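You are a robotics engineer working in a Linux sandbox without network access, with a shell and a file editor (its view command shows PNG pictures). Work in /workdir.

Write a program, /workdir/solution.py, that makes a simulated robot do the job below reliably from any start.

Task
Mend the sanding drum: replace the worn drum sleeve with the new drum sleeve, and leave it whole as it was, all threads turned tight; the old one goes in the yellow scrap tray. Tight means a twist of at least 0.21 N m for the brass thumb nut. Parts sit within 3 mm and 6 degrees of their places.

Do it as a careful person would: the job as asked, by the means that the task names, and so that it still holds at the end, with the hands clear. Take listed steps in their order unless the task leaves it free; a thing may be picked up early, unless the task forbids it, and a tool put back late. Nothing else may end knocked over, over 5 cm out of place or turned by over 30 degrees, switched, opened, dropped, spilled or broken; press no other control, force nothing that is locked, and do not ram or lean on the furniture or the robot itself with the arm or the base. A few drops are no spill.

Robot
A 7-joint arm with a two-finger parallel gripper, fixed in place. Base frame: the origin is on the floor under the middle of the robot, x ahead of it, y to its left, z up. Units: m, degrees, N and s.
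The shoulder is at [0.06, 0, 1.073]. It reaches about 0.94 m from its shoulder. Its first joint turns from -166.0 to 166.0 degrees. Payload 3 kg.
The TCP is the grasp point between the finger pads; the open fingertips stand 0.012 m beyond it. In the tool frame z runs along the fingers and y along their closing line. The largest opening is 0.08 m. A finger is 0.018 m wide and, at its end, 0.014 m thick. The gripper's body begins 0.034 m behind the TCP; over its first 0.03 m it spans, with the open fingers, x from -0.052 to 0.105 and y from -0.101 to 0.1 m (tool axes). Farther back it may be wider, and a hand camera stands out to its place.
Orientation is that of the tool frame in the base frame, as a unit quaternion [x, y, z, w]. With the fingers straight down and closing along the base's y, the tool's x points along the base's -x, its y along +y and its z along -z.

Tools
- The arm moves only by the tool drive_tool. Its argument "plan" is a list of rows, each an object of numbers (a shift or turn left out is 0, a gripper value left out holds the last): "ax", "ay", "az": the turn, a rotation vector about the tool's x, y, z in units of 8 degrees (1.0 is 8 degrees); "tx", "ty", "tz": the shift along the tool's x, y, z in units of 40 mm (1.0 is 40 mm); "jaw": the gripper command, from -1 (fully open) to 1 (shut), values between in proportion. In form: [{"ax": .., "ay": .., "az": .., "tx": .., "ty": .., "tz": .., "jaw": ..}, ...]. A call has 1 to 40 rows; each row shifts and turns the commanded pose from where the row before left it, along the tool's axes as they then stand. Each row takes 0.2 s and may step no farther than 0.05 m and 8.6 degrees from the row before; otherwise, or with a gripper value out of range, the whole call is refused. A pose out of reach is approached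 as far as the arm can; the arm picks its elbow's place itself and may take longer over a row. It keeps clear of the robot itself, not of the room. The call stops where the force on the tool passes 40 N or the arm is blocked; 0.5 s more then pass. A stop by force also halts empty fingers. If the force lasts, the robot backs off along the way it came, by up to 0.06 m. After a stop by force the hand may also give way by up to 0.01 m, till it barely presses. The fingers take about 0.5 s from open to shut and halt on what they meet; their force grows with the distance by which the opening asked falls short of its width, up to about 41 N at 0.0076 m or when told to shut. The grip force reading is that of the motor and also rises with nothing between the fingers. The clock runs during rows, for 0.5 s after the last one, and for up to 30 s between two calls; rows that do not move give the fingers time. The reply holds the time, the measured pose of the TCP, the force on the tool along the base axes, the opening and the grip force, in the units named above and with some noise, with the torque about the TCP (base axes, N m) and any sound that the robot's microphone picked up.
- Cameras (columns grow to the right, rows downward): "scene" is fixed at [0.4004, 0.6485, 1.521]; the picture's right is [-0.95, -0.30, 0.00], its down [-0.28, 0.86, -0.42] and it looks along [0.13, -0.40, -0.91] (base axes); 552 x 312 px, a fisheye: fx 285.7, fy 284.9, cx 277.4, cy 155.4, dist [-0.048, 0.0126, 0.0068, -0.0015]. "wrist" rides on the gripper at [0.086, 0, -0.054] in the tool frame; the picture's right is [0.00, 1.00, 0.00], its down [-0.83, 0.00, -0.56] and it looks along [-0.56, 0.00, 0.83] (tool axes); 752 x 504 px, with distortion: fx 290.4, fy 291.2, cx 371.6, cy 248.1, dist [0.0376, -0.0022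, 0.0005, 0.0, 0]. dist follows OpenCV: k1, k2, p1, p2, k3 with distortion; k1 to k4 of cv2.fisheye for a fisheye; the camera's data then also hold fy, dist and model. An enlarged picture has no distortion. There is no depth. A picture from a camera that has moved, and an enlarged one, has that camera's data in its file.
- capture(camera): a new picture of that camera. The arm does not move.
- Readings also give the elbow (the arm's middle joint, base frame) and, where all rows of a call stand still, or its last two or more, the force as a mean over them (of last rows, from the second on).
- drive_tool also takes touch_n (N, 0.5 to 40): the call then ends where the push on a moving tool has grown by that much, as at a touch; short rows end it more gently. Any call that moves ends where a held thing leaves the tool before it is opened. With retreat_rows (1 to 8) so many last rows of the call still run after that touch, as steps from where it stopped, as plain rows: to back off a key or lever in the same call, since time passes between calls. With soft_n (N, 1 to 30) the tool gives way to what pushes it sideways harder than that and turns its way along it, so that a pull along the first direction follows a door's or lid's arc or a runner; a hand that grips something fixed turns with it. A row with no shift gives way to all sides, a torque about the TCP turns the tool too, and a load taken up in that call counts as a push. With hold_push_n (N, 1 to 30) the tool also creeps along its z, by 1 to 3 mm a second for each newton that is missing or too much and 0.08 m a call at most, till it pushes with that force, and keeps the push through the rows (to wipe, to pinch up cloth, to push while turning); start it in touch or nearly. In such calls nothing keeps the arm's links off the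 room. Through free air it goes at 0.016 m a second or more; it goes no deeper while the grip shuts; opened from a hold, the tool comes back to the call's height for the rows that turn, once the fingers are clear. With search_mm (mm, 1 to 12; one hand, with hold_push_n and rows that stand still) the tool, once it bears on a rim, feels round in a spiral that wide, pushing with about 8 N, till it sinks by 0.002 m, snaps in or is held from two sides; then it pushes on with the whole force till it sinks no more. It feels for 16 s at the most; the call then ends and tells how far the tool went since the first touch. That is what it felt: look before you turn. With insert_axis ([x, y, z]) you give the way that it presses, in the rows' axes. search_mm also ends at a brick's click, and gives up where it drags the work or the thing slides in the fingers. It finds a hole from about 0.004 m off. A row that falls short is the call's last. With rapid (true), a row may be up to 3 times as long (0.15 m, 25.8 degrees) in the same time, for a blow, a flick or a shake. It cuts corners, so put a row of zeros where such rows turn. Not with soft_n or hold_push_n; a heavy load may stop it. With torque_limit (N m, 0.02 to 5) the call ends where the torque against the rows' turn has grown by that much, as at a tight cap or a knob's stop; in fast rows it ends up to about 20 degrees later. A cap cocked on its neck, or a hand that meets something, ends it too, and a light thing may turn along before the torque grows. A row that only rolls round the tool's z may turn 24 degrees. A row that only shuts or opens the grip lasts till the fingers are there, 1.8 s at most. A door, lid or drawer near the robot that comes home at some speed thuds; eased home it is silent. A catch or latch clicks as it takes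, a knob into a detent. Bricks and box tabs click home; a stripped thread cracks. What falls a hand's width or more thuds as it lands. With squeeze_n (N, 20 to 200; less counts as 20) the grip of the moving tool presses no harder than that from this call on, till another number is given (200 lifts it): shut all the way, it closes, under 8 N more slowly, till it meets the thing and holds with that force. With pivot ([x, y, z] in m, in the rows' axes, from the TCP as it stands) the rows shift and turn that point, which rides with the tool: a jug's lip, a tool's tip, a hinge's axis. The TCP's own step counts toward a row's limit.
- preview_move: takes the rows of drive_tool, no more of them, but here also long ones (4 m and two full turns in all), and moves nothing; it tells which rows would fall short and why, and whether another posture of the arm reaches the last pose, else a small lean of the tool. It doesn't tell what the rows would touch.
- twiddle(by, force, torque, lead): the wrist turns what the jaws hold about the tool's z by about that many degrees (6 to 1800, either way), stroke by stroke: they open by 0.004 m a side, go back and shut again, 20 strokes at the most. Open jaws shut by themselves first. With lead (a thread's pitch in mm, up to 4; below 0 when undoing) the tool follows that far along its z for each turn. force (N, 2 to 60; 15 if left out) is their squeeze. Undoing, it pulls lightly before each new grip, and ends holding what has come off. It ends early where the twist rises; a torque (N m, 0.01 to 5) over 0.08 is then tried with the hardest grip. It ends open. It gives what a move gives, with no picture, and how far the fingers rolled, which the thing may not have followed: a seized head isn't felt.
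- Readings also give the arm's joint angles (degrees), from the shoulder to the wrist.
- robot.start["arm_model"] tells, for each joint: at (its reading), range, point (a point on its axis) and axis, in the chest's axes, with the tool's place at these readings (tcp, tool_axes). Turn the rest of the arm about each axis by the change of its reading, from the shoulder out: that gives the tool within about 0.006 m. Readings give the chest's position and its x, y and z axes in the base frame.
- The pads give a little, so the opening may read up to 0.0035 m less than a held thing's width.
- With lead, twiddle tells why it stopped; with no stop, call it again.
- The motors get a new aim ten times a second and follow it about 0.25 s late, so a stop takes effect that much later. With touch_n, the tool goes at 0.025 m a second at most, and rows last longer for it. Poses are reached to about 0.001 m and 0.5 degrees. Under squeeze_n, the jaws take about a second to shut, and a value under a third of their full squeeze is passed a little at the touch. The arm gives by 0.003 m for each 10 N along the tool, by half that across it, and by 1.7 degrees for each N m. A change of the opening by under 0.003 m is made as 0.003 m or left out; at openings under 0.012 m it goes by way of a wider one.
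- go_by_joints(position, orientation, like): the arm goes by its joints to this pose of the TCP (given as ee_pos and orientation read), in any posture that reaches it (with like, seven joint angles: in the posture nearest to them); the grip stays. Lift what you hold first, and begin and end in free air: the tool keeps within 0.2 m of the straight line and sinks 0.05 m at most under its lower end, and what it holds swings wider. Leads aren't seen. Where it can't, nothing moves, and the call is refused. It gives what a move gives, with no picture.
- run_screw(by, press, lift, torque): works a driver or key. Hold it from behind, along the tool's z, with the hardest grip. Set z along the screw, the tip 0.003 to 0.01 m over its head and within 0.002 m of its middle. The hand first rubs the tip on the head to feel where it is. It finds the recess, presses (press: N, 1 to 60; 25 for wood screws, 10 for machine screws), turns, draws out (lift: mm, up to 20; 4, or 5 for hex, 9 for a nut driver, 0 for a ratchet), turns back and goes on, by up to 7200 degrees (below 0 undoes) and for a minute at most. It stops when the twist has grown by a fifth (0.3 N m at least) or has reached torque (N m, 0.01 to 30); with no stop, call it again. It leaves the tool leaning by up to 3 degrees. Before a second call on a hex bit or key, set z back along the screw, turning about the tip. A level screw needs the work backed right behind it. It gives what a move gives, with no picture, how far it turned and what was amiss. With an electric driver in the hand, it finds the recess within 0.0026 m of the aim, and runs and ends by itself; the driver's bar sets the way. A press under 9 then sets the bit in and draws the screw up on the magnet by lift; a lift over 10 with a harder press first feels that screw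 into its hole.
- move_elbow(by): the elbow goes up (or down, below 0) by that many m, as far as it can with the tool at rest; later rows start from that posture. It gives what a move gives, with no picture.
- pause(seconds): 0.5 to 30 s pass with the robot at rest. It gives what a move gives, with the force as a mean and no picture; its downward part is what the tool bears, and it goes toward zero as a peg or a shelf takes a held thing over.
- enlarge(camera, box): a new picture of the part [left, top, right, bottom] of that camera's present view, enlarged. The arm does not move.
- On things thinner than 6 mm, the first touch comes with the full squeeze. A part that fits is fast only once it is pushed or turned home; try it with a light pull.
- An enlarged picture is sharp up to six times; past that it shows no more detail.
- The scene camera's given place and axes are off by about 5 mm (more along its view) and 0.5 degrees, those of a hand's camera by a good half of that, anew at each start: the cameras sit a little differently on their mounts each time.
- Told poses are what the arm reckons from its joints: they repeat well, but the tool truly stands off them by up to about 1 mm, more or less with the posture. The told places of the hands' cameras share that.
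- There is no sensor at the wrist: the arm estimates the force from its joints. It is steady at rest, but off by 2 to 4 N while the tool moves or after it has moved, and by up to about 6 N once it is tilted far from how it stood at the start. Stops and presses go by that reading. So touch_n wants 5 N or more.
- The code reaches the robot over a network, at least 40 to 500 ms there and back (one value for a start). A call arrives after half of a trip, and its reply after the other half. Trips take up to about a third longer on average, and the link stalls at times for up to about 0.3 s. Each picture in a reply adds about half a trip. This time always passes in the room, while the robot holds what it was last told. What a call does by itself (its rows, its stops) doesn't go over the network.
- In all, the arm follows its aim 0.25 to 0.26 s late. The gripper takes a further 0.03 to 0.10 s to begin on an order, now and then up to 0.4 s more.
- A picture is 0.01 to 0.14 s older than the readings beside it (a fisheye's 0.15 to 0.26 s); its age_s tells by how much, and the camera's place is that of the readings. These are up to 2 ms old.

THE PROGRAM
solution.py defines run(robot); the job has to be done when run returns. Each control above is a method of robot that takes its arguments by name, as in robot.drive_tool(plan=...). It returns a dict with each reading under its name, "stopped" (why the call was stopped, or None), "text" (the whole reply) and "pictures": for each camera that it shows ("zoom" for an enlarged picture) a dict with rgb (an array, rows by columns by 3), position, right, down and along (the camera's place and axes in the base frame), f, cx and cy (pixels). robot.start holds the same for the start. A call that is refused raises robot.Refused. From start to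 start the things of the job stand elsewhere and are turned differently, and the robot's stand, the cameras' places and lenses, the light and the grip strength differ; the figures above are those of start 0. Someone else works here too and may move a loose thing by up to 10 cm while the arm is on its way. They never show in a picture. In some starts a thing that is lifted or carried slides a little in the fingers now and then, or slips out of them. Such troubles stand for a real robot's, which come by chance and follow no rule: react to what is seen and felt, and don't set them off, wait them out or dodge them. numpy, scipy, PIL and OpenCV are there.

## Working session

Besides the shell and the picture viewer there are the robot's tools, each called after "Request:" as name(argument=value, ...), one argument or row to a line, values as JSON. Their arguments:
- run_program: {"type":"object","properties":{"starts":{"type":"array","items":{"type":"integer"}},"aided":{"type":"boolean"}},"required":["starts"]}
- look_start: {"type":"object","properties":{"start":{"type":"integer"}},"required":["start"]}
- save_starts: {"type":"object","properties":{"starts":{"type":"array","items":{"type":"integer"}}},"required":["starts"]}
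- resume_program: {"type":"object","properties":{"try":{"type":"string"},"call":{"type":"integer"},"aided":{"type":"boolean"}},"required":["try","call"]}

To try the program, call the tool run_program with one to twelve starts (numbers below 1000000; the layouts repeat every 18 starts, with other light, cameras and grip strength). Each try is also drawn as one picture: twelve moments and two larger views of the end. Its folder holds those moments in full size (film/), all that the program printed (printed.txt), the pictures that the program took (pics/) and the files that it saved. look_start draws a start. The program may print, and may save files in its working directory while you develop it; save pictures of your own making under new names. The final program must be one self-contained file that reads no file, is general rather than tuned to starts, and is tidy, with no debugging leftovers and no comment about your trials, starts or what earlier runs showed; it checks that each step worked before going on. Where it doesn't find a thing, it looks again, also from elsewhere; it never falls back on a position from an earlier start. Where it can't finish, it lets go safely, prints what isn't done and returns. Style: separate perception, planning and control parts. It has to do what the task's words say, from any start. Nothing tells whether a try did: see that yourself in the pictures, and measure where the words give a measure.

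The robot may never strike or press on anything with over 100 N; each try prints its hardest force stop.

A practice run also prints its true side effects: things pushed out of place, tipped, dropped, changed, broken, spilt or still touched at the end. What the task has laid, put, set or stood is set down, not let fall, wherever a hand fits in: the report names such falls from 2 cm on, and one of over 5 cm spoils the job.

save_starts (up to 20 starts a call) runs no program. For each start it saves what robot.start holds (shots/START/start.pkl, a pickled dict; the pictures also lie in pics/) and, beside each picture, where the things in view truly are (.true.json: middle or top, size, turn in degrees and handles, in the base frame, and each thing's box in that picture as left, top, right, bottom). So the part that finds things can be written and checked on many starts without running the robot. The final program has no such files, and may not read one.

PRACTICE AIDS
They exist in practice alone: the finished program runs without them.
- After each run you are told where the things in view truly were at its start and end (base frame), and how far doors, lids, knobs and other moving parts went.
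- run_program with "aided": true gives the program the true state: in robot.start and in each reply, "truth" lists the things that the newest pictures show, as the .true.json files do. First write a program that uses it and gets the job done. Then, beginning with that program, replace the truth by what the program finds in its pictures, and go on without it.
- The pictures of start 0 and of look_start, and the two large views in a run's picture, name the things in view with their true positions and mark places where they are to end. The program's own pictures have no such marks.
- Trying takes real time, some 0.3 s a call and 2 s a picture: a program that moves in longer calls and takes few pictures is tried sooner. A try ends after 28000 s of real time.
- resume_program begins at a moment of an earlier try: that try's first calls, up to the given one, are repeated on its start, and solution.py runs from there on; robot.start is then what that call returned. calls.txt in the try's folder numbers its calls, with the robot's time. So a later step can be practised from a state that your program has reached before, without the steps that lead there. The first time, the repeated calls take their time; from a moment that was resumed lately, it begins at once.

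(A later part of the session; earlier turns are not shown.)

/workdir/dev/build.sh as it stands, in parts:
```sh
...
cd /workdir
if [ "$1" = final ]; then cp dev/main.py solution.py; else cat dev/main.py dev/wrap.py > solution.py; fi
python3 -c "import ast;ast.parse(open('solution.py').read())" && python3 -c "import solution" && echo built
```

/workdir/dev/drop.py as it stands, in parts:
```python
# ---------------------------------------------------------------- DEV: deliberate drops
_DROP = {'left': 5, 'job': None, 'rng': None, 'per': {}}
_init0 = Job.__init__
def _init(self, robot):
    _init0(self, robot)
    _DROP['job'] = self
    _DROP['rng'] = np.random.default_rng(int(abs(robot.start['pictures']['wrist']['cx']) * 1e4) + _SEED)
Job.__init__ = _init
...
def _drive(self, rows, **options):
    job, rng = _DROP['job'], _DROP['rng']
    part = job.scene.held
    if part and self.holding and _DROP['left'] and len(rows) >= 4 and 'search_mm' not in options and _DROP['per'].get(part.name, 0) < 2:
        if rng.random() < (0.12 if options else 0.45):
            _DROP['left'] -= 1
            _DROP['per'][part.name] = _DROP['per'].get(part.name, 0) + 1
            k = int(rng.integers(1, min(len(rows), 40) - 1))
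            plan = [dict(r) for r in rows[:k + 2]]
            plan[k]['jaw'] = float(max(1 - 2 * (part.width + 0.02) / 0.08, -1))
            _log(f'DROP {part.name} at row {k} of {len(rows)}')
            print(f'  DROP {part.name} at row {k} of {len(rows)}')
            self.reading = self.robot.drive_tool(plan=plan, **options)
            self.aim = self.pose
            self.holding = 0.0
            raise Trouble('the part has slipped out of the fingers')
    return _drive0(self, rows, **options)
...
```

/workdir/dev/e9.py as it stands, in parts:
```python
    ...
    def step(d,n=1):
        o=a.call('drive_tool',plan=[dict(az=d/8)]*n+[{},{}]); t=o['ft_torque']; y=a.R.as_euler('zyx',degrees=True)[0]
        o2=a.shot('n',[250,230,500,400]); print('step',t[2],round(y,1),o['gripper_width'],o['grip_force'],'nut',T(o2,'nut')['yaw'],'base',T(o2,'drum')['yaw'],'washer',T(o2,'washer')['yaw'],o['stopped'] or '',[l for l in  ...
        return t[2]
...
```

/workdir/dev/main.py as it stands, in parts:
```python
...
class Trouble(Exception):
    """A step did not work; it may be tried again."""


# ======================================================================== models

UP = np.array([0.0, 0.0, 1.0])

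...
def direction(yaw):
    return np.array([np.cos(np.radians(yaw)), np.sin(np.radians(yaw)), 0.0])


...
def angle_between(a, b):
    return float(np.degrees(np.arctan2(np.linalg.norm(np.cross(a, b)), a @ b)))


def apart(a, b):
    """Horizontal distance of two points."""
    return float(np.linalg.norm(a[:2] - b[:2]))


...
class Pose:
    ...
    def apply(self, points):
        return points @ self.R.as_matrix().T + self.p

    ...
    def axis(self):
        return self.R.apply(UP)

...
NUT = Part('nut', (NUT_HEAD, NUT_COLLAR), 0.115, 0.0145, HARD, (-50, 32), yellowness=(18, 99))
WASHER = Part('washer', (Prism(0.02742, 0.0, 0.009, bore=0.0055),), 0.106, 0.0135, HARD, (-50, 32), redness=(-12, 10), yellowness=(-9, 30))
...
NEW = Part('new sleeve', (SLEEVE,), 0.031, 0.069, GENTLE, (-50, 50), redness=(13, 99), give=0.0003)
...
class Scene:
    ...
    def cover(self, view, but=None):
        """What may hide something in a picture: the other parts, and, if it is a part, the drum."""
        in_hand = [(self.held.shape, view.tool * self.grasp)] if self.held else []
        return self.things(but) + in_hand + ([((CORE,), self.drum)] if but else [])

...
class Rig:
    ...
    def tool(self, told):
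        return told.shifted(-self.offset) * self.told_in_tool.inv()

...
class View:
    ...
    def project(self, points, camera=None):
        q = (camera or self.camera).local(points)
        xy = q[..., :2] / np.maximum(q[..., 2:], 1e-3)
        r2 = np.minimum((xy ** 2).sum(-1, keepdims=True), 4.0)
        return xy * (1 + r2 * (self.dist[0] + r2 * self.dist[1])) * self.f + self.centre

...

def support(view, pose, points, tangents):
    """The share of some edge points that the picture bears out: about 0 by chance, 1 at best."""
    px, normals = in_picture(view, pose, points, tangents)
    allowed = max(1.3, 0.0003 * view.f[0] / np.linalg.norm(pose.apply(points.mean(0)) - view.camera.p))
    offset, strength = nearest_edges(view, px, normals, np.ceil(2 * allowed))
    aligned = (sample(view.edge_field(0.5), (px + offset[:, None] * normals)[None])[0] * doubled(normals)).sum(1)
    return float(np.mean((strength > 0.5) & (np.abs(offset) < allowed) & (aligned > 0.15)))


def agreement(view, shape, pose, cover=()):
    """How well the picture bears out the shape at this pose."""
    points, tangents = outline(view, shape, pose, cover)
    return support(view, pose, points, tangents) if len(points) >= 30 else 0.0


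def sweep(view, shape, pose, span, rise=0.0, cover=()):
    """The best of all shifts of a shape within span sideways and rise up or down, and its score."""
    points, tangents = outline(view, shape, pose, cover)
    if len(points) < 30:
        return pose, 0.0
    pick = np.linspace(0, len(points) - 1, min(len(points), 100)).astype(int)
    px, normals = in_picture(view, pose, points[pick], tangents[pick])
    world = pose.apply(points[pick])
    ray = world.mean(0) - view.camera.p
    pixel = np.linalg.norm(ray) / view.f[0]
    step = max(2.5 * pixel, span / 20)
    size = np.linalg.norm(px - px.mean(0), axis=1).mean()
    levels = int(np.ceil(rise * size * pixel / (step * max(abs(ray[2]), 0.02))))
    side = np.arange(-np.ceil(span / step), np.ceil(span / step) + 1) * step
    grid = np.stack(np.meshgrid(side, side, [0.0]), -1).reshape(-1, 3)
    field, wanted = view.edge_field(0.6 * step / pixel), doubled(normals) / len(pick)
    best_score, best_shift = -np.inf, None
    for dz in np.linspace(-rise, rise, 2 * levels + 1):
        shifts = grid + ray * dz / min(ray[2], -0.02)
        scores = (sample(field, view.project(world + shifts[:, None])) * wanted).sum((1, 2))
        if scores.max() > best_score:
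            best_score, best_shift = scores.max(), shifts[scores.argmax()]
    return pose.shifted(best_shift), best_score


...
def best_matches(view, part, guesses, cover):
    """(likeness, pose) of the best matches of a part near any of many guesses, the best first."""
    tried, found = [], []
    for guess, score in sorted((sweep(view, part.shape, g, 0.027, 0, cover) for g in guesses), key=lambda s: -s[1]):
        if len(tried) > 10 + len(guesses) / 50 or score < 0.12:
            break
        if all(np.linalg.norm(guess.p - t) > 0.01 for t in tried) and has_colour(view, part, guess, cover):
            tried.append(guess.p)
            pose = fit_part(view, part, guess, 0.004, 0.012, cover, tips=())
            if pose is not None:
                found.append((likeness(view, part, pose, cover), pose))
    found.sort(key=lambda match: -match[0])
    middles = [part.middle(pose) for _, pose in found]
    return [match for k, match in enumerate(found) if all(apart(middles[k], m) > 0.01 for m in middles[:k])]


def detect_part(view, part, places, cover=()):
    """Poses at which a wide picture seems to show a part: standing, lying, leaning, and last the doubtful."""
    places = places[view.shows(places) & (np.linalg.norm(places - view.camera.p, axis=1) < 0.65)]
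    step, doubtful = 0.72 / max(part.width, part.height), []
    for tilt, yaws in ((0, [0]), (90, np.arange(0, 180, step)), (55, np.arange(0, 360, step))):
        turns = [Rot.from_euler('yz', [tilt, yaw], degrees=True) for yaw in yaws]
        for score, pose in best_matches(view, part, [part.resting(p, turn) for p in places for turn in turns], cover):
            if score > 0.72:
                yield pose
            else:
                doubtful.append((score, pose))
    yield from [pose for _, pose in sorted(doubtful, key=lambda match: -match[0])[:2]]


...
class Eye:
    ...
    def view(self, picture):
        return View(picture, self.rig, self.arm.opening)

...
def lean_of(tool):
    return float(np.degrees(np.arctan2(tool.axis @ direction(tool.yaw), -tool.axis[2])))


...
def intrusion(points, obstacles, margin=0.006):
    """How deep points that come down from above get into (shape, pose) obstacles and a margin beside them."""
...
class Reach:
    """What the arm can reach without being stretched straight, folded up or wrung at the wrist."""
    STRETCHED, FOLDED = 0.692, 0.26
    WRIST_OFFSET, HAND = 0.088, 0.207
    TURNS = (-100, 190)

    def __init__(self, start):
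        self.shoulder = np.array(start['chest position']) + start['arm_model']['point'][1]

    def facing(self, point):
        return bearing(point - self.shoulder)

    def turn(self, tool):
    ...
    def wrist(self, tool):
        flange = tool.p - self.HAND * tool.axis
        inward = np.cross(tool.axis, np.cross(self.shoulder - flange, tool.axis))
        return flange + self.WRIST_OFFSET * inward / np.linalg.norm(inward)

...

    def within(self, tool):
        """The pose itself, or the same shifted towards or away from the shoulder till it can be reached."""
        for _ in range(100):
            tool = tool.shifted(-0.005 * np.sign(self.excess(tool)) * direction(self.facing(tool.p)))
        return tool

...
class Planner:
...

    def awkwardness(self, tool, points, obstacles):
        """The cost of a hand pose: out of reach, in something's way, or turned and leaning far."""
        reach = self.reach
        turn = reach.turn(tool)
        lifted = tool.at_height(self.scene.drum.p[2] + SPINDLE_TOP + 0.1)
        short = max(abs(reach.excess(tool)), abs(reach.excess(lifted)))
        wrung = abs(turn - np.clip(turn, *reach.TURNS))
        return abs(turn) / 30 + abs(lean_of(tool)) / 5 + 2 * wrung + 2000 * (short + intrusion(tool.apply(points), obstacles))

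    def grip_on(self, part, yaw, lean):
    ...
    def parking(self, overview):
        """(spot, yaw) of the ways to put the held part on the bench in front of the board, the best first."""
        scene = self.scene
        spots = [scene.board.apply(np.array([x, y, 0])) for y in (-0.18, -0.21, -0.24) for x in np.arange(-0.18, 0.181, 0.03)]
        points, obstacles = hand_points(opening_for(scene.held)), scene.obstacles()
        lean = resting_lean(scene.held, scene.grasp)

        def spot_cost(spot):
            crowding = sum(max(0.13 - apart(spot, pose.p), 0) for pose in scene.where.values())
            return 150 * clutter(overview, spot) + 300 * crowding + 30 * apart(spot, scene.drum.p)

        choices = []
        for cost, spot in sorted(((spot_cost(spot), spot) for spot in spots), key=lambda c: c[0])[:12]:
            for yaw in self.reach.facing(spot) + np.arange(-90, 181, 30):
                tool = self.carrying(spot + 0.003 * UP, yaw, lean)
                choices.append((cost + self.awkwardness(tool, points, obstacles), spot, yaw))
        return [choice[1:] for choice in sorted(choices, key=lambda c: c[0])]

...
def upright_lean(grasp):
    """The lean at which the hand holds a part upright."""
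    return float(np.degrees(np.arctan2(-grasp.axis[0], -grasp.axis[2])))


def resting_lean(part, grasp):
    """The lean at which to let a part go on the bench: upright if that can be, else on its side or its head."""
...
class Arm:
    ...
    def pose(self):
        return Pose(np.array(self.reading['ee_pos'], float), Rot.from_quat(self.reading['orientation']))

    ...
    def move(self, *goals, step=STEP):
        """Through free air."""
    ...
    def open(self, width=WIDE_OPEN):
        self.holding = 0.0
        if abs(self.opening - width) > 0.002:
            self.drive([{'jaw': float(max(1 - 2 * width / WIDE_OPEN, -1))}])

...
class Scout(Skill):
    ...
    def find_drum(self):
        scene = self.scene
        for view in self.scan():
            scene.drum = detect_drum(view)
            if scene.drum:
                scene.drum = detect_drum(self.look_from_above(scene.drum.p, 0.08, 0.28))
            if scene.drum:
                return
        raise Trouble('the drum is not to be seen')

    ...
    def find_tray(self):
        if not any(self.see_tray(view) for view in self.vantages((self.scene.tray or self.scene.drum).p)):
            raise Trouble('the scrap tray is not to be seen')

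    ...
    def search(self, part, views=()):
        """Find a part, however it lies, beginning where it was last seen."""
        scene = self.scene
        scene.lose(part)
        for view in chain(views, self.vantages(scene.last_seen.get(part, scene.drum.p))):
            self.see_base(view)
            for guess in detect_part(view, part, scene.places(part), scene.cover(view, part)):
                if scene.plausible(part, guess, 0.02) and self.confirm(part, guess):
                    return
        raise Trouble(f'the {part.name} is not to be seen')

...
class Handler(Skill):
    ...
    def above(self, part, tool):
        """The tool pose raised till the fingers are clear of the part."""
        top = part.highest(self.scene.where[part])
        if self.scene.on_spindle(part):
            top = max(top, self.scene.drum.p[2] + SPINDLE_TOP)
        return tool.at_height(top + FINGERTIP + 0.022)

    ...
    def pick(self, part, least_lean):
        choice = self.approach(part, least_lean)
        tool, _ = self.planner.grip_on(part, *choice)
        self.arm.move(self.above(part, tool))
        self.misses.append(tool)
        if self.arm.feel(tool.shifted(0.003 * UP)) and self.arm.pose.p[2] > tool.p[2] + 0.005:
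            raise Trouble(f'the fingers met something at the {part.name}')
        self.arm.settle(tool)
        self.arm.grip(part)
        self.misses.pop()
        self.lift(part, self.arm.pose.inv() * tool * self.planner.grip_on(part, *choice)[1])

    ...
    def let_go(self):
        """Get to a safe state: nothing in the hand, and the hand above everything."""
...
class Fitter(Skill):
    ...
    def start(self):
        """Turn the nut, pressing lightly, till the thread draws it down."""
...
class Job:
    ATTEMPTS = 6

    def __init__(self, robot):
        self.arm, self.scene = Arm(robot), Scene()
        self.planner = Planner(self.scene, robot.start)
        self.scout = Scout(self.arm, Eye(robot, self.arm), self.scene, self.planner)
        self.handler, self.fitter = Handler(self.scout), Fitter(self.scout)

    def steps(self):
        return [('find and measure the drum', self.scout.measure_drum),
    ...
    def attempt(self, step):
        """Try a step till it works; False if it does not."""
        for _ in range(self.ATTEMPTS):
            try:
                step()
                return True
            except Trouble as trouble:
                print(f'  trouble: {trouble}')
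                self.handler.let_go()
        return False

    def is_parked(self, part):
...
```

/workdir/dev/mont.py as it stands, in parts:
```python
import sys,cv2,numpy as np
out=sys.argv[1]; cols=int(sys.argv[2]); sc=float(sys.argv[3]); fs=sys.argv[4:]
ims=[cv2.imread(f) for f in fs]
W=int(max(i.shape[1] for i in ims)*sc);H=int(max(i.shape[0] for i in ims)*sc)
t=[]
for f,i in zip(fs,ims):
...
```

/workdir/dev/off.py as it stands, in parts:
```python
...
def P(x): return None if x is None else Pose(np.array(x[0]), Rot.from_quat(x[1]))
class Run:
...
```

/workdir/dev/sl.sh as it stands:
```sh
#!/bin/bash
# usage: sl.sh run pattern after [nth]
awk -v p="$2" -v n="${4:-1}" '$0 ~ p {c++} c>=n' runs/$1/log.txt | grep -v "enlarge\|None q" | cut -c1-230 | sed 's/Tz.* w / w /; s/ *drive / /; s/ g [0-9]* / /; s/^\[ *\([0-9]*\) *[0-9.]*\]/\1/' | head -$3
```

View /workdir/work/m.png

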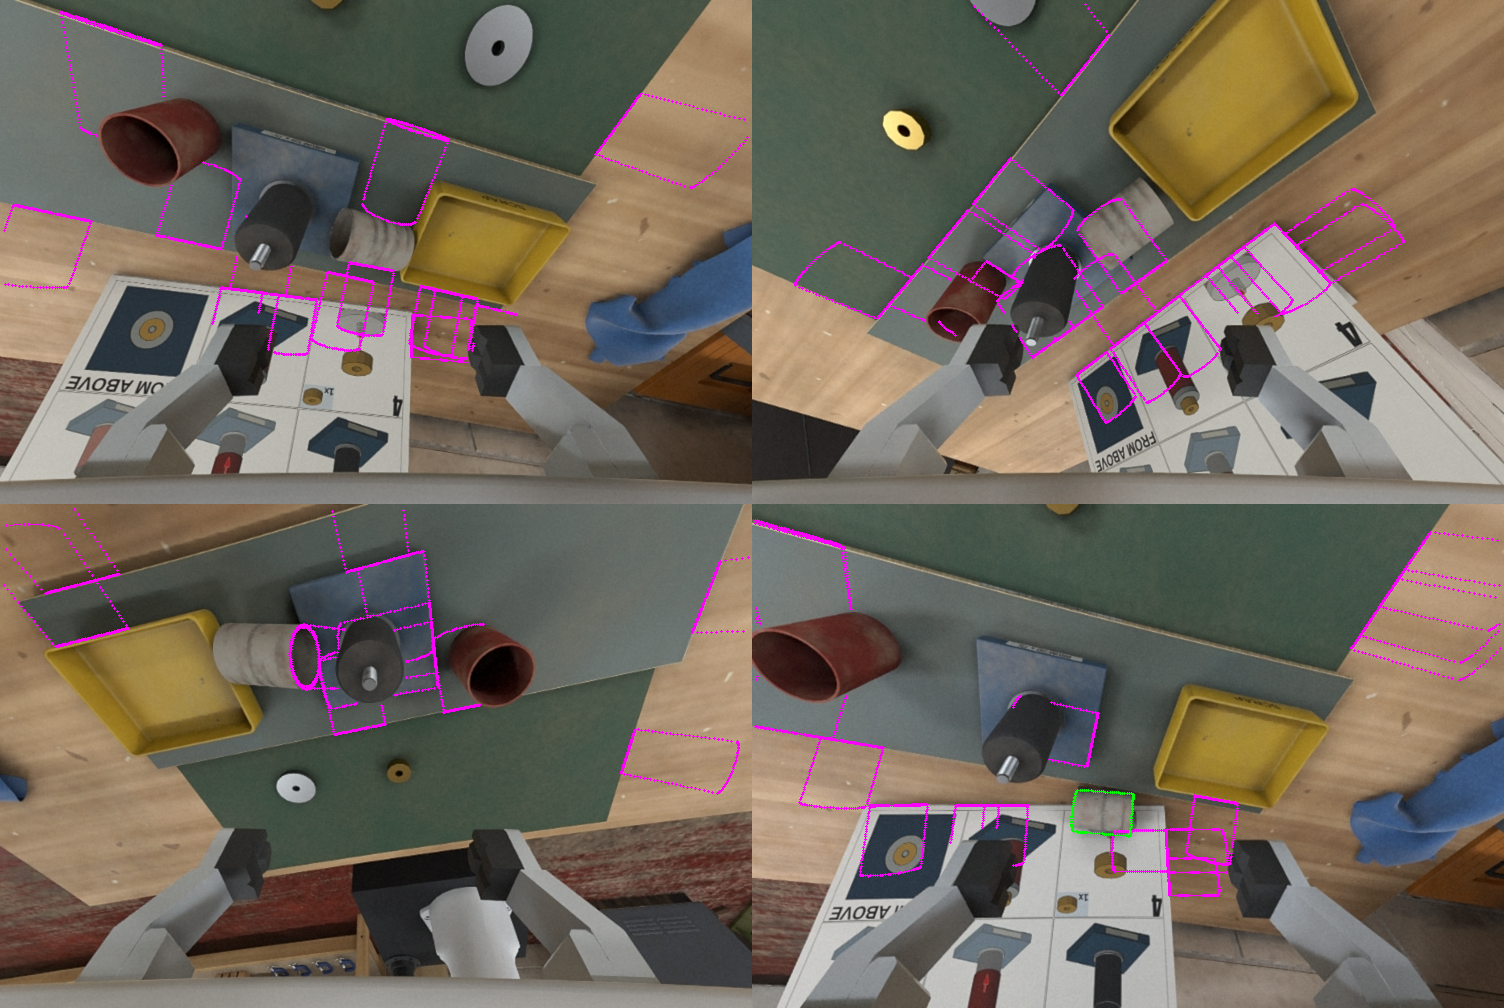

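```bash
cd /workdir && python3 - <<'E'
s=open('dev/main.py').read()
def rep(a,b,n=1):
    global s
    assert s.count(a)==n,(s.count(a),a)
    s=s.replace(a,b)
rep('''def support(view,''','''def by_length(px):
    """Weights that sum to 1, by which edge points that crowd together in a picture count as one."""
    _, cell, count = np.unique((px // 4) @ [1, 4096], return_inverse=True, return_counts=True)
    return 1 / (count[cell] * len(count))


def support(view,''')
rep("return float(np.mean((strength > 0.5) & (np.abs(offset) < allowed) & (aligned > 0.15)))",
    "return float(by_length(px) @ ((strength > 0.5) & (np.abs(offset) < allowed) & (aligned > 0.15)))")
rep("""    pick = np.linspace(0, len(points) - 1, min(len(points), 100)).astype(int)
""","""    shares = np.cumsum(by_length(view.project(pose.apply(points))))
    pick = np.searchsorted(shares, np.linspace(0.005, 0.995, 100))
""")
rep("if len(tried) > 10 + len(guesses) / 50 or","if len(tried) > 10 + len(guesses) / 100 or")
open('dev/main.py','w').write(s)
E
timeout 570 python3 dev/t_det.py '026_start8' '026_start14' '023_start14' '023_start2' '023_start11' '023_start16' '022_*'
```

```text
026_start8 30 washer tilt 0 shown True 1s *0.97/0
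026_start8 34 worn sleeve tilt 107 shown True 12s *0.89/107
026_start8 37 worn sleeve tilt 107 shown True 40s 0.77/96 0.75/58 0.70/82 0.68/54
026_start8 50 worn sleeve tilt 107 shown True 36s *1.00/73
026_start8 71 worn sleeve tilt 107 shown True 16s *0.93/106
026_start14 32 washer tilt 0 shown True 1s *0.93/0
026_start14 36 worn sleeve tilt 86 shown True 38s 0.71/89 0.71/89
026_start14 45 worn sleeve tilt 86 shown True 15s *0.82/86
026_start14 56 worn sleeve tilt 86 shown True 13s *0.78/86
026_start14 63 worn sleeve tilt 86 shown False 49s 0.91/46 0.70/91 0.66/91
023_start14 30 washer tilt 0 shown True 1s *0.91/0
023_start14 34 worn sleeve tilt 57 shown True 38s *0.99/57
023_start14 37 worn sleeve tilt 57 shown True 44s *0.98/57
023_start14 50 worn sleeve tilt 57 shown True 39s *0.86/56
023_start14 57 worn sleeve tilt 57 shown True 49s *0.97/58
023_start2 29 washer tilt 0 shown True 1s *0.95/0
023_start2 33 worn sleeve tilt 91 shown True 14s *0.82/91
023_start11 30 washer tilt 0 shown True 1s *0.95/1
023_start11 34 worn sleeve tilt 90 shown True 14s *0.90/90
023_start11 46 worn sleeve tilt 180 shown True 1s *0.77/0
023_start11 50 new sleeve tilt 90 shown True 14s *0.96/91
023_start11 59 new sleeve tilt 0 shown True 1s *0.79/1
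023_start16 26 nut tilt 0 shown True 2s *0.91/2
023_start16 30 washer tilt 156 shown True 1s *0.92/20
023_start16 35 washer tilt 180 shown True 1s *0.94/0
023_start16 41 worn sleeve tilt 0 shown True 1s *0.75/1
023_start16 57 nut tilt 0 shown True 2s *0.91/3
022_start10 29 washer tilt 0 shown True 1s *0.91/1
022_start10 41 new sleeve tilt 0 shown True 1s *0.94/0
022_start10 45 new sleeve tilt 0 shown True 1s *0.84/0
022_start5 27 nut tilt 0 shown True 1s *0.99/1
022_start5 41 new sleeve tilt 0 shown True 1s *0.82/0
```

```bash
cd /workdir && python3 - <<'E'
s=open('dev/main.py').read()
def rep(a,b,n=1):
    global s
    assert s.count(a)==n,(s.count(a),a)
    s=s.replace(a,b)
rep("(55, np.arange(0, 360, step))","(65, np.arange(0, 360, step))")
rep('''    WRIST_OFFSET, HAND = 0.088, 0.207
''','''    UPPER_ARM, FOREARM, WRIST_OFFSET, HAND = 0.327, 0.393, 0.088, 0.207
    BACK_BEND = 15
''')
rep('''    def within(self, tool):
''','''    def overbent(self, tool):
        """By how many degrees the wrist would have to bend back too far, with the elbow up."""
        to_wrist = self.wrist(tool) - self.shoulder
        span = np.linalg.norm(to_wrist)
        cosine = (self.FOREARM ** 2 + span ** 2 - self.UPPER_ARM ** 2) / (2 * self.FOREARM * span)
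        forearm = angle_between(UP, to_wrist) + np.degrees(np.arccos(min(cosine, 1)))
        fingers = np.degrees(np.arctan2(tool.axis @ direction(self.facing(tool.p)), tool.axis[2])) % 360
        return max(forearm - fingers - self.BACK_BEND, 0)

    def within(self, tool):
''')
rep('''    def awkwardness(self, tool, points, obstacles):
''','''    def awkwardness(self, tool, points, obstacles, best_turn=0):
''')
rep('''        wrung = abs(turn - np.clip(turn, *reach.TURNS))
        return abs(turn) / 30 + abs(lean_of(tool)) / 5 + 2 * wrung + 2000 * (short + intrusion(tool.apply(points), obstacles))
''','''        wrung = abs(turn - np.clip(turn, *reach.TURNS)) + reach.overbent(tool)
        unusual = abs(turn - best_turn) / 30 + abs(lean_of(tool)) / 5
        return unusual + 2 * wrung + 2000 * (short + intrusion(tool.apply(points), obstacles))
''')
rep('''        """(spot, yaw) of the ways to put the held part on the bench in front of the board, the best first."""
''','''        """(spot, yaw) of the ways to put the held part on the bench in front of the board, the best first.

        One that cannot be stood up yet is laid crosswise, where the hand has room to lean over either end.
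        """
''')
rep('''        lean = resting_lean(scene.held, scene.grasp)

        def spot_cost''','''        lean = resting_lean(scene.held, scene.grasp)
        best_turn = 90 * (abs(lean - upright_lean(scene.grasp)) > 45)

        def spot_cost''')
rep("choices.append((cost + self.awkwardness(tool, points, obstacles), spot, yaw))","choices.append((cost + self.awkwardness(tool, points, obstacles, best_turn), spot, yaw))")
rep('''        self.arm.move(self.above(part, tool))
        self.misses.append(tool)
''','''        self.misses.append(tool)
        self.arm.move(self.above(part, tool))
''')
rep('''    """A step did not work; it may be tried again."""
''','''    """A step did not work; it may be tried again."""


class Missing(Trouble):
    """A thing was looked for from everywhere, in vain."""
''')
rep("raise Trouble('the drum is not to be seen')","raise Missing('the drum is not to be seen')",2)
rep("raise Trouble('the scrap tray is not to be seen')","raise Missing('the scrap tray is not to be seen')")
rep("raise Trouble(f'the {part.name} is not to be seen')","raise Missing(f'the {part.name} is not to be seen')")
rep('''    ATTEMPTS = 6
''','''    ATTEMPTS, SEARCHES = 10, 2
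''')
rep('''        for _ in range(self.ATTEMPTS):
            try:
                step()
                return True
            except Trouble as trouble:
                print(f'  trouble: {trouble}')
                self.handler.let_go()
        return False
''','''        troubles = []
        while len(troubles) < self.ATTEMPTS and sum(isinstance(t, Missing) for t in troubles) < self.SEARCHES:
            try:
                step()
                return True
            except Trouble as trouble:
                print(f'  trouble: {trouble}')
                troubles.append(trouble)
                self.handler.let_go()
        return False
''')
open('dev/main.py','w').write(s)
E
cat > dev/t_reg.py <<'E'
import sys; sys.path.insert(0,'/workdir/dev')
from off import *
from multiprocessing import Pool
import main_v24 as O
SH={'DRUM':M.DRUM,'WHOLE':M.WHOLE_DRUM,'CAP':M.CAP,'TRAY':(M.TRAY,),'NUT':M.NUT.shape,'WASHER':M.WASHER.shape,'SLEEVE':M.NEW.shape,'BASE':(M.BASE,)}
def job(d):
    out=[]
    r=Run(d)
    for k,rec in enumerate(r.fits):
        if rec['result'] is None or rec['name'] not in rec['truth']: continue
        if rec['tag']=='NUT' and k%3: continue
        p=P(rec['result']); sh=SH[rec['tag']]
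        if M.apart(p.apply(max(x.high for x in sh)/2*UP),np.array(rec['truth'][rec['name']]['centre']))>0.008: continue
        v=r.view(rec); c=r.cover(rec)
        q0=O.agreement(v,sh,p,c)
        if q0<0.5: continue
        out.append((rec['tag'],d,rec['pic'],round(q0,2),round(M.agreement(v,sh,p,c),2)))
    return out
R=sum(Pool(2).map(job,sorted(glob.glob('runs/02[0-5]_*'))[::1] and [d for d in sorted(glob.glob('runs/02[0-35]_*')) if 'start14' not in d]),[])
for t in SH:
    A=np.array([x[3:] for x in R if x[0]==t]); print(t,len(A),'old',np.percentile(A[:,0],[0,2,10,50]),'new',np.percentile(A[:,1],[0,2,10,50]),'worst drop',(A[:,1]-A[:,0]).min().round(2))
print(sorted(R,key=lambda x:x[4])[:14])
E
python3 dev/t_reg.py
```

```text
DRUM 379 old [0.57   0.6556 0.75   0.89  ] new [0.58 0.66 0.75 0.89] worst drop -0.03
WHOLE 37 old [0.87   0.9132 0.93   0.95  ] new [0.89   0.9116 0.926  0.95  ] worst drop -0.02
CAP 87 old [0.88   0.8972 0.94   0.98  ] new [0.89   0.8972 0.94   0.98  ] worst drop -0.01
TRAY 59 old [0.69  0.71  0.728 0.77 ] new [0.71  0.72  0.738 0.78 ] worst drop -0.02
NUT 232 old [0.87 0.91 0.98 1.  ] new [0.87 0.91 0.98 1.  ] worst drop -0.01
WASHER 175 old [0.78 0.83 0.86 0.93] new [0.78   0.8248 0.86   0.93  ] worst drop -0.02
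SLEEVE 294 old [0.61 0.75 0.84 0.95] new [0.61 0.75 0.84 0.95] worst drop -0.02
BASE 45 old [0.69   0.7076 0.75   0.82  ] new [0.67  0.714 0.73  0.81 ] worst drop -0.04
[('DRUM', 'runs/022_start10', 84, 0.58, 0.58), ('DRUM', 'runs/022_start9', 45, 0.57, 0.58), ('SLEEVE', 'runs/020_start4', 9, 0.61, 0.61), ('DRUM', 'runs/020_start0', 48, 0.62, 0.62), ('DRUM', 'runs/022_start7', 45, 0.62, 0.62), ('DRUM', 'runs/022_start6', 45, 0.63, 0.63), ('SLEEVE', 'runs/022_start11', 7, 0.62, 0.64), ('DRUM', 'runs/022_start8', 45, 0.65, 0.64), ('DRUM', 'runs/025_start29', 56, 0.62, 0.65), ('DRUM', 'runs/020_start0', 43, 0.66, 0.66), ('DRUM', 'runs/020_start8', 44, 0.66, 0.66), ('DRUM', 'runs/022_start10', 57, 0.65, 0.66), ('DRUM', 'runs/022_start15', 73, 0.66, 0.66), ('DRUM', 'runs/020_start12', 48, 0.66, 0.67)]
```

```bash
cd /workdir && python3 - <<'E'
s=open('dev/drop.py').read()
s=s.replace("int(abs(robot.start['pictures']['wrist']['cx']) * 1e4) + _SEED","int(robot.start['pictures']['wrist']['rgb'].astype(int).sum()) + _SEED")
s=s.replace("_DROP['per'].get(part.name, 0) < 2","_DROP['per'].get(part.name, 0) < (1 if part.tall else 2)")
s=s.replace("'left': 5","'left': 6")
open('dev/drop.py','w').write(s)
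E
cat dev/main.py dev/wrap.py dev/drop.py > solution.py; python3 -c "import solution"
```

```text
(no output)
```

Request:
run_program(
  starts=[11,14,8,2,13,7],
  aided=true,
)

```text
start 11: the program ran to its end; ended at 556 s after 391 calls; force stops 0; side effects: drum worn was dropped, not set down; picture: runs/027_start11/film.png
truly, at the start (base frame, m): new drum sleeve middle [0.693, 0.414, 0.794], turned 6.0 degrees; clamp washer middle [0.463, 0.562, 0.867], turned -45.0 degrees; brass thumb nut middle [0.463, 0.562, 0.88], turned -45.0 degrees; worn drum sleeve middle [0.463, 0.562, 0.825], turned -45.0 degrees; yellow scrap tray top [0.311, 0.714, 0.761], turned -45.0 degrees; sanding drum middle [0.463, 0.562, 0.821], turned -45.0 degrees; yellow scrap tray middle [0.311, 0.714, 0.774], turned -45.0 degrees
truly, at the end (base frame, m): new drum sleeve middle [0.464, 0.562, 0.825], turned 28.0 degrees; clamp washer middle [0.464, 0.563, 0.867], turned -37.0 degrees; brass thumb nut middle [0.463, 0.562, 0.88], turned -178.0 degrees; worn drum sleeve middle [0.314, 0.721, 0.798], turned -29.0 degrees; yellow scrap tray top [0.311, 0.714, 0.761], turned -45.0 degrees; sanding drum middle [0.463, 0.562, 0.821], turned -45.0 degrees; sanding drum kit board middle [0.463, 0.562, 0.748], turned -45.0 degrees; yellow scrap tray middle [0.311, 0.714, 0.774], turned -45.0 degrees
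find and measure the drum
find the tray and the new sleeve
take the nut off
  DROP nut at row 2 of 5
  trouble: the part has slipped out of the fingers
take the washer off
  DROP washer at row 9 of 17
  trouble: the part has slipped out of the fingers
put the worn sleeve in the scrap tray
  DROP worn sleeve at row 1 of 8
  trouble: the part has slipped out of the fingers
fit the new sleeve
fit the washer
  DROP washer at row 9 of 11
  trouble: the part has slipped out of the fingers
screw the nut on tight
  DROP nut at row 9 of 16
  trouble: the part has slipped out of the fingers
check the result
Done: the new sleeve is on, the nut is tight and the worn sleeve is in the scrap tray.
calls 391 pics 93 clock 556.0

start 14: the program ran to its end; ended at 560 s after 337 calls; force stops 0; side effects: none; picture: runs/027_start14/film.png
truly, at the start (base frame, m): new drum sleeve middle [0.562, 0.358, 0.794], turned 77.0 degrees; clamp washer middle [0.463, 0.491, 0.867], turned -45.0 degrees; brass thumb nut middle [0.463, 0.491, 0.88], turned -45.0 degrees; worn drum sleeve middle [0.463, 0.491, 0.825], turned -45.0 degrees; yellow scrap tray top [0.311, 0.643, 0.761], turned -45.0 degrees; yellow scrap tray middle [0.311, 0.643, 0.774], turned -45.0 degrees
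truly, at the end (base frame, m): new drum sleeve middle [0.463, 0.491, 0.825], turned 99.0 degrees; clamp washer middle [0.463, 0.492, 0.867], turned -45.0 degrees; brass thumb nut middle [0.337, 0.367, 0.748], turned 119.0 degrees; worn drum sleeve middle [0.313, 0.644, 0.798], turned -27.0 degrees; yellow scrap tray top [0.311, 0.643, 0.761], turned -45.0 degrees; sanding drum middle [0.463, 0.492, 0.821], turned -45.0 degrees; sanding drum kit board middle [0.463, 0.491, 0.748], turned -45.0 degrees; yellow scrap tray middle [0.311, 0.643, 0.774], turned -45.0 degrees
find and measure the drum
find the tray and the new sleeve
take the nut off
  DROP nut at row 1 of 6
  trouble: the part has slipped out of the fingers
take the washer off
  DROP washer at row 2 of 7
  trouble: the part has slipped out of the fingers
  DROP washer at row 11 of 17
  trouble: the part has slipped out of the fingers
put the worn sleeve in the scrap tray
fit the new sleeve
fit the washer
screw the nut on tight
  DROP nut at row 1 of 5
  trouble: the part has slipped out of the fingers
  trouble: the arm fell short of its goal
  trouble: the arm fell short of its goal
  trouble: the arm fell short of its goal
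  trouble: the arm fell short of its goal
  trouble: the arm fell short of its goal
  trouble: the arm fell short of its goal
  trouble: the arm fell short of its goal
  trouble: the arm fell short of its goal
  trouble: the arm fell short of its goal
Not done: screw the nut on tight; check the result.
calls 337 pics 77 clock 560.2

start 8: the program ran to its end; ended at 498 s after 376 calls; force stops 0; side effects: drum worn was dropped, not set down; drum nut was dropped, not set down; drum washer was dropped, not set down; picture: runs/027_start8/film.png
truly, at the start (base frame, m): new drum sleeve middle [0.586, -0.033, 0.794], turned -88.0 degrees; clamp washer middle [0.625, 0.07, 0.867], turned -90.0 degrees; brass thumb nut middle [0.625, 0.07, 0.88], turned -90.0 degrees; worn drum sleeve middle [0.625, 0.07, 0.825], turned -90.0 degrees; yellow scrap tray top [0.625, 0.285, 0.761], turned -90.0 degrees; yellow scrap tray middle [0.625, 0.285, 0.774], turned -90.0 degrees; sanding drum middle [0.625, 0.07, 0.821], turned -90.0 degrees; sanding drum kit board middle [0.625, 0.07, 0.748], turned -90.0 degrees
truly, at the end (base frame, m): new drum sleeve middle [0.625, 0.07, 0.825], turned -108.0 degrees; clamp washer middle [0.626, 0.07, 0.867], turned -91.0 degrees; brass thumb nut middle [0.625, 0.07, 0.88], turned 139.0 degrees; worn drum sleeve middle [0.648, 0.299, 0.798], turned -70.0 degrees; yellow scrap tray top [0.625, 0.285, 0.761], turned -90.0 degrees; sanding drum middle [0.625, 0.07, 0.821], turned -90.0 degrees; sanding drum kit board middle [0.625, 0.07, 0.748], turned -90.0 degrees; yellow scrap tray middle [0.625, 0.285, 0.774], turned -90.0 degrees
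find and measure the drum
find the tray and the new sleeve
take the nut off
  DROP nut at row 7 of 15
  trouble: the part has slipped out of the fingers
take the washer off
  DROP washer at row 12 of 17
  trouble: the part has slipped out of the fingers
put the worn sleeve in the scrap tray
  DROP worn sleeve at row 1 of 9
  trouble: the part has slipped out of the fingers
fit the new sleeve
fit the washer
  DROP washer at row 4 of 18
  trouble: the part has slipped out of the fingers
screw the nut on tight
check the result
Done: the new sleeve is on, the nut is tight and the worn sleeve is in the scrap tray.
calls 376 pics 84 clock 497.7

start 2: the program ran to its end; ended at 633 s after 459 calls; force stops 0; side effects: none; picture: runs/027_start2/film.png
truly, at the start (base frame, m): new drum sleeve middle [0.606, 0.52, 0.794], turned -104.0 degrees; clamp washer middle [0.392, 0.633, 0.867], turned -45.0 degrees; brass thumb nut middle [0.392, 0.633, 0.88], turned -45.0 degrees; worn drum sleeve middle [0.392, 0.633, 0.825], turned -45.0 degrees; yellow scrap tray top [0.24, 0.785, 0.761], turned -45.0 degrees
truly, at the end (base frame, m): new drum sleeve middle [0.393, 0.633, 0.825], turned -89.0 degrees; clamp washer middle [0.393, 0.633, 0.867], turned -18.0 degrees; brass thumb nut middle [0.393, 0.633, 0.88], turned 8.0 degrees; worn drum sleeve middle [0.24, 0.783, 0.798], turned -30.0 degrees; yellow scrap tray top [0.24, 0.785, 0.761], turned -45.0 degrees; sanding drum middle [0.393, 0.633, 0.821], turned -45.0 degrees; sanding drum kit board middle [0.392, 0.633, 0.748], turned -45.0 degrees; yellow scrap tray middle [0.24, 0.785, 0.774], turned -45.0 degrees
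find and measure the drum
find the tray and the new sleeve
take the nut off
  DROP nut at row 4 of 15
  trouble: the part has slipped out of the fingers
  DROP nut at row 1 of 17
  trouble: the part has slipped out of the fingers
take the washer off
  DROP washer at row 4 of 17
  trouble: the part has slipped out of the fingers
put the worn sleeve in the scrap tray
fit the new sleeve
  DROP new sleeve at row 2 of 5
  trouble: the part has slipped out of the fingers
fit the washer
screw the nut on tight
check the result
Done: the new sleeve is on, the nut is tight and the worn sleeve is in the scrap tray.
calls 459 pics 103 clock 632.4

start 13: the program ran to its end; ended at 1017 s after 293 calls; force stops 0; side effects: none; picture: runs/027_start13/film.png
truly, at the start (base frame, m): new drum sleeve middle [0.656, -0.033, 0.794], turned -175.0 degrees; clamp washer middle [0.675, 0.07, 0.867], turned -90.0 degrees; brass thumb nut middle [0.675, 0.07, 0.88], turned -90.0 degrees; worn drum sleeve middle [0.675, 0.07, 0.825], turned -90.0 degrees; yellow scrap tray top [0.675, 0.285, 0.761], turned -90.0 degrees
truly, at the end (base frame, m): new drum sleeve middle [0.656, -0.033, 0.794], turned -175.0 degrees; clamp washer middle [0.676, 0.071, 0.867], turned -90.0 degrees; brass thumb nut middle [0.51, 0.075, 0.755], turned 161.0 degrees; worn drum sleeve middle [0.676, 0.071, 0.825], turned -90.0 degrees; yellow scrap tray top [0.675, 0.285, 0.761], turned -90.0 degrees; sanding drum middle [0.675, 0.07, 0.821], turned -90.0 degrees; sanding drum kit board middle [0.675, 0.07, 0.748], turned -90.0 degrees; sanding drum leaflet middle [0.918, 0.167, 0.873], turned -82.0 degrees; yellow scrap tray middle [0.675, 0.285, 0.774], turned -90.0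 degrees
find and measure the drum
find the tray and the new sleeve
take the nut off
  trouble: the part has slipped out of the fingers
  trouble: the nut is not to be seen
  trouble: the nut is not to be seen
Not done: take the nut off; take the washer off; put the worn sleeve in the scrap tray; fit the new sleeve; fit the washer; screw the nut on tight; check the result.
calls 293 pics 110 clock 1017.1

start 7: the program ran to its end; ended at 577 s after 368 calls; force stops 0; side effects: drum worn was dropped, not set down; picture: runs/027_start7/film.png
truly, at the start (base frame, m): new drum sleeve middle [0.587, 0.46, 0.794], turned 82.0 degrees; clamp washer middle [0.499, 0.598, 0.867], turned -45.0 degrees; brass thumb nut middle [0.499, 0.598, 0.88], turned -45.0 degrees; worn drum sleeve middle [0.499, 0.598, 0.825], turned -45.0 degrees; yellow scrap tray top [0.346, 0.75, 0.761], turned -45.0 degrees; sanding drum middle [0.499, 0.598, 0.821], turned -45.0 degrees
truly, at the end (base frame, m): new drum sleeve middle [0.499, 0.597, 0.825], turned 83.0 degrees; clamp washer middle [0.499, 0.598, 0.867], turned -46.0 degrees; brass thumb nut middle [0.499, 0.598, 0.88], turned 177.0 degrees; worn drum sleeve middle [0.344, 0.747, 0.798], turned -29.0 degrees; yellow scrap tray top [0.346, 0.75, 0.761], turned -45.0 degrees; sanding drum middle [0.499, 0.598, 0.821], turned -45.0 degrees; sanding drum kit board middle [0.499, 0.598, 0.748], turned -45.0 degrees; yellow scrap tray middle [0.346, 0.75, 0.774], turned -45.0 degrees
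find and measure the drum
find the tray and the new sleeve
take the nut off
  DROP nut at row 12 of 15
  trouble: the part has slipped out of the fingers
take the washer off
put the worn sleeve in the scrap tray
  DROP worn sleeve at row 4 of 8
  trouble: the part has slipped out of the fingers
fit the new sleeve
  DROP new sleeve at row 3 of 5
  trouble: the part has slipped out of the fingers
fit the washer
screw the nut on tight
  DROP nut at row 2 of 16
  trouble: the part has slipped out of the fingers
check the result
Done: the new sleeve is on, the nut is tight and the worn sleeve is in the scrap tray.
calls 368 pics 83 clock 577.0
```

```bash
cd /workdir && dev/sl.sh 027_start13 "> search nut" 30 | cut -c1-170; echo; dev/sl.sh 027_start14 "DROP nut" 52 2 | grep -v "> \(scrap\|take\|pick\|approach\|choose\|see\|let_go\|rise\)\|< \(take\|scrap\|see\)" | cut -c1-190;  python3 dev/mont.py work/m.png 2 1.0 $(ls runs/027_start13/pics/*wrist.png | awk 'NR>=5 && NR<=8')
```

```text
127 > search nut
128 n=5   -> [0.5370 0.0597 0.9970] yaw 7.3 lean 0.3 F[1.0 0.2 0.1]  w 0.0480 j3 -2 j7 0  
129   capture pic#29 
129 > see_base 
129     fit BASE [0.6740 0.0696 0.7573] yaw 0.3 tilt 0.0 q 0.86 err_mm [-1.0 -0.4 0.8] true yaw -90.0 tilt 0 (0.1s)
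129 < see_base = True
129     fit NUT [0.6564 0.3568 0.6861] yaw 4.2 tilt 47.2 q 0.62 err_mm [152.1 280.4 -63.5] true yaw 161.0 tilt 90 (0.1s)
129     fit NUT [0.5863 0.2153 0.8031] yaw 7.1 tilt 59.9 q 0.64 err_mm [83.2 140.3 52.1] true yaw 161.0 tilt 90 (0.1s)
129     fit NUT [0.6183 0.3472 0.7551] yaw -12.6 tilt 55.2 q 0.63 err_mm [114.7 271.0 4.7] true yaw 161.0 tilt 90 (0.1s)
129     fit NUT [0.6181 0.3085 0.7526] yaw -5.3 tilt 57.7 q 0.60 err_mm [114.8 233.5 1.9] true yaw 161.0 tilt 90 (0.1s)
129     fit NUT [0.6472 0.2372 0.8478] yaw 18.2 tilt 44.1 q 0.75 err_mm [142.8 162.3 98.6] true yaw 161.0 tilt 90 (0.1s)
129     fit NUT [0.7354 0.3352 0.7838] yaw 13.7 tilt 42.5 q 0.61 err_mm [230.8 260.3 34.7] true yaw 161.0 tilt 90 (0.1s)
129     fit NUT [0.7701 -0.2009 0.7578] yaw 13.5 tilt 40.9 q 0.66 err_mm [265.3 -275.7 8.8] true yaw 161.0 tilt 90 (0.1s)
129     fit NUT [0.5375 0.3944 0.7329] yaw 4.4 tilt 72.7 q 0.63 err_mm [35.2 319.2 -19.7] true yaw 161.0 tilt 90 (0.1s)
129 > confirm nut 
130 n=11   -> [0.7748 -0.2007 0.9362] yaw -50.6 lean 0.0 F[-0.8 -0.2 1.2]  w 0.0480 j3 -14 j7 30  
132 n=12   -> [0.7747 -0.2007 0.9367] yaw 19.3 lean 0.1 F[-0.3 -0.2 1.9]  w 0.0480 j3 -2 j7 -36  
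133 < confirm = False
133 > confirm nut 
134 n=17   -> [0.6237 0.3466 0.9365] yaw -3.6 lean 0.5 F[-0.5 0.1 1.5]  w 0.0480 j3 5 j7 37  
136 n=12   -> [0.6240 0.3462 0.9365] yaw 66.6 lean 0.4 F[0.0 -0.5 0.5]  w 0.0480 j3 17 j7 -29  
137 < confirm = False
138 n=11   -> [0.5968 0.0231 0.9776] yaw 67.0 lean 0.3 F[-0.8 -0.6 2.0]  w 0.0480 j3 9 j7 -64  
139   capture pic#34 
139 > see_base 
139     fit BASE [0.6757 0.0693 0.7573] yaw -0.7 tilt 0.0 q 0.69 err_mm [0.7 -0.7 0.8] true yaw -90.0 tilt 0 (0.1s)
139 < see_base = True
139     fit NUT [0.6098 0.2585 0.7971] yaw -1.1 tilt 75.4 q 0.64 err_mm [107.6 182.9 44.1] true yaw 161.0 tilt 90 (0.1s)
139     fit NUT [0.6094 0.2551 0.7933] yaw 1.4 tilt 77.0 q 0.61 err_mm [107.2 180.3 40.1] true yaw 161.0 tilt 90 (0.1s)
139     fit NUT [0.6259 0.2672 0.7982] yaw -183.0 tilt 93.6 q 0.65 err_mm [108.0 192.7 42.7] true yaw 161.0 tilt 90 (0.1s)

255 DROP nut at row 1 of 5
256 n=3 {'touch_n': 6} jaw=-0.30 -> [0.4649 0.4921 0.8978] yaw 50.6 lean 0.0 F[1.3 2.0 1.0]  w 0.0522 j3 -9 j7 -4  
256 < lower_on raised Trouble: the part has slipped out of the fingers
256 < fit_nut raised Trouble: the part has slipped out of the fingers
257 n=3   -> [0.4647 0.4922 0.9252] yaw 50.6 lean 0.1 F[0.1 0.8 -1.6]  w 0.0522 j3 -9 j7 -3  
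257 > fit_nut 
257 > search nut
258 n=5   -> [0.4139 0.4303 0.9967] yaw 50.6 lean 0.1 F[0.3 2.9 -0.5]  w 0.0522 j3 -9 j7 -1  
259   capture pic#58 
259     fit BASE [0.4628 0.4904 0.7568] yaw 45.2 tilt 0.0 q 0.75 err_mm [-0.2 -1.6 0.3] true yaw -45.0 tilt 0 (0.1s)
259     fit NUT [0.5338 0.6001 0.7636] yaw -5.4 tilt 7.3 q 0.64 err_mm [66.8 102.1 -116.5] true yaw -180.0 tilt 52 (0.1s)
259     fit NUT [0.5682 0.5932 0.7656] yaw -212.3 tilt 97.8 q 0.67 err_mm [94.4 98.3 -123.4] true yaw -180.0 tilt 52 (0.1s)
259     fit NUT [0.5751 0.6016 0.7559] yaw -214.8 tilt 96.7 q 0.62 err_mm [101.3 106.7 -133.0] true yaw -180.0 tilt 52 (0.1s)
259     fit NUT [0.5746 0.6375 0.7263] yaw -208.8 tilt 98.3 q 0.69 err_mm [100.7 142.5 -162.8] true yaw -180.0 tilt 52 (0.1s)
259     fit NUT [0.5533 0.6120 0.7626] yaw -15.2 tilt 95.1 q 0.61 err_mm [93.8 110.5 -126.1] true yaw -180.0 tilt 52 (0.1s)
259     fit NUT [0.5841 0.6143 0.7489] yaw -215.0 tilt 97.5 q 0.73 err_mm [110.3 119.4 -140.2] true yaw -180.0 tilt 52 (0.1s)
259     fit NUT [0.5330 0.6250 0.7572] yaw 17.9 tilt 113.2 q 0.62 err_mm [72.4 122.3 -133.9] true yaw -180.0 tilt 52 (0.1s)
259     fit NUT [0.4953 0.5079 0.8647] yaw -196.1 tilt 93.1 q 0.61 err_mm [20.6 11.1 -23.8] true yaw -180.0 tilt 52 (0.1s)
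259 > confirm nut 
260 n=8   -> [0.5578 0.5956 0.9358] yaw 15.1 lean 0.0 F[0.2 2.2 0.6]  w 0.0522 j3 -12 j7 31  
262 n=12   -> [0.5576 0.5955 0.9355] yaw 85.4 lean -0.2 F[0.8 1.2 -0.8]  w 0.0522 j3 -0 j7 -35  
263 < confirm = False
263     fit NUT [0.5602 0.6111 0.7530] yaw -32.8 tilt 78.9 q 0.72 err_mm [99.8 107.9 -133.5] true yaw -180.0 tilt 52 (0.1s)
263     fit NUT [0.2948 0.5623 0.7726] yaw 51.6 tilt 70.4 q 0.70 err_mm [-166.9 68.6 -112.8] true yaw -180.0 tilt 52 (0.1s)
263     fit NUT [0.2623 0.5921 0.7780] yaw 47.4 tilt 68.1 q 0.68 err_mm [-199.5 98.3 -107.0] true yaw -180.0 tilt 52 (0.1s)
263     fit NUT [0.2458 0.6101 0.7750] yaw 45.8 tilt 68.0 q 0.62 err_mm [-215.9 116.3 -110.0] true yaw -180.0 tilt 52 (0.1s)
263     fit NUT [0.5409 0.6123 0.7572] yaw -32.1 tilt 61.8 q 0.71 err_mm [79.3 108.8 -127.0] true yaw -180.0 tilt 52 (0.1s)
263     fit NUT [0.5181 0.5966 0.7769] yaw -45.4 tilt 58.1 q 0.79 err_mm [56.1 93.0 -106.9] true yaw -180.0 tilt 52 (0.1s)
263     fit NUT [0.3497 0.5108 0.8373] yaw -218.8 tilt 61.7 q 0.62 err_mm [-122.3 16.8 -46.9] true yaw -180.0 tilt 52 (0.1s)
263     fit NUT [0.2505 0.6045 0.7767] yaw 40.1 tilt 68.1 q 0.68 err_mm [-211.3 110.8 -108.3] true yaw -180.0 tilt 52 (0.1s)
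263     fit NUT [0.5579 0.5896 0.7727] yaw -196.2 tilt 84.5 q 0.75 err_mm [83.3 93.0 -114.5] true yaw -180.0 tilt 52 (0.1s)
263     fit NUT [0.4181 0.9965 0.4752] yaw 33.7 tilt 49.3 q 0.84 err_mm [-44.7 501.9 -407.6] true yaw -180.0 tilt 52 (0.1s)
263     fit NUT [0.5562 0.6459 0.7260] yaw -23.2 tilt 85.7 q 0.71 err_mm [95.9 142.7 -161.4] true yaw -180.0 tilt 52 (0.1s)
263     fit NUT [0.4029 0.7498 0.6717] yaw 50.4 tilt 48.3 q 0.65 err_mm [-59.7 254.9 -210.9] true yaw -180.0 tilt 52 (0.1s)
263 > confirm nut 
264 n=12   -> [0.5569 0.5961 0.9359] yaw 14.9 lean 0.0 F[-0.7 1.8 -1.8]  w 0.0522 j3 -13 j7 31  
266 n=12   -> [0.5567 0.5959 0.9355] yaw 85.1 lean -0.2 F[-1.0 0.9 0.0]  w 0.0522 j3 -1 j7 -35  
267 < confirm = False
268 n=7   -> [0.4821 0.4454 0.9771] yaw -249.3 lean -0.1 F[-0.6 1.3 0.5]  w 0.0522 j3 2 j7 -64  
269   capture pic#63 
269     fit BASE [0.4636 0.4919 0.7568] yaw 45.3 tilt 0.0 q 0.82 err_mm [0.6 -0.1 0.3] true yaw -45.0 tilt 0 (0.1s)
269     fit NUT [0.3333 0.5356 0.8260] yaw 44.8 tilt 89.4 q 0.80 err_mm [-128.3 42.4 -61.9] true yaw -180.0 tilt 52 (0.1s)
269     fit NUT [0.3995 0.6300 0.7544] yaw -9.4 tilt 90.1 q 0.84 err_mm [-59.6 129.7 -133.6] true yaw -180.0 tilt 52 (0.1s)
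269     fit NUT [0.3890 0.6129 0.8076] yaw 45.0 tilt 64.7 q 0.64 err_mm [-72.8 119.0 -76.9] true yaw -180.0 tilt 52 (0.1s)
269     fit NUT [0.2936 0.7166 0.7782] yaw 32.3 tilt 87.3 q 0.72 err_mm [-166.5 221.7 -109.5] true yaw -180.0 tilt 52 (0.1s)
269     fit NUT [0.3177 0.7142 0.7627] yaw 47.6 tilt 65.5 q 0.67 err_mm [-144.2 220.3 -122.0] true yaw -180.0 tilt 52 (0.1s)
```

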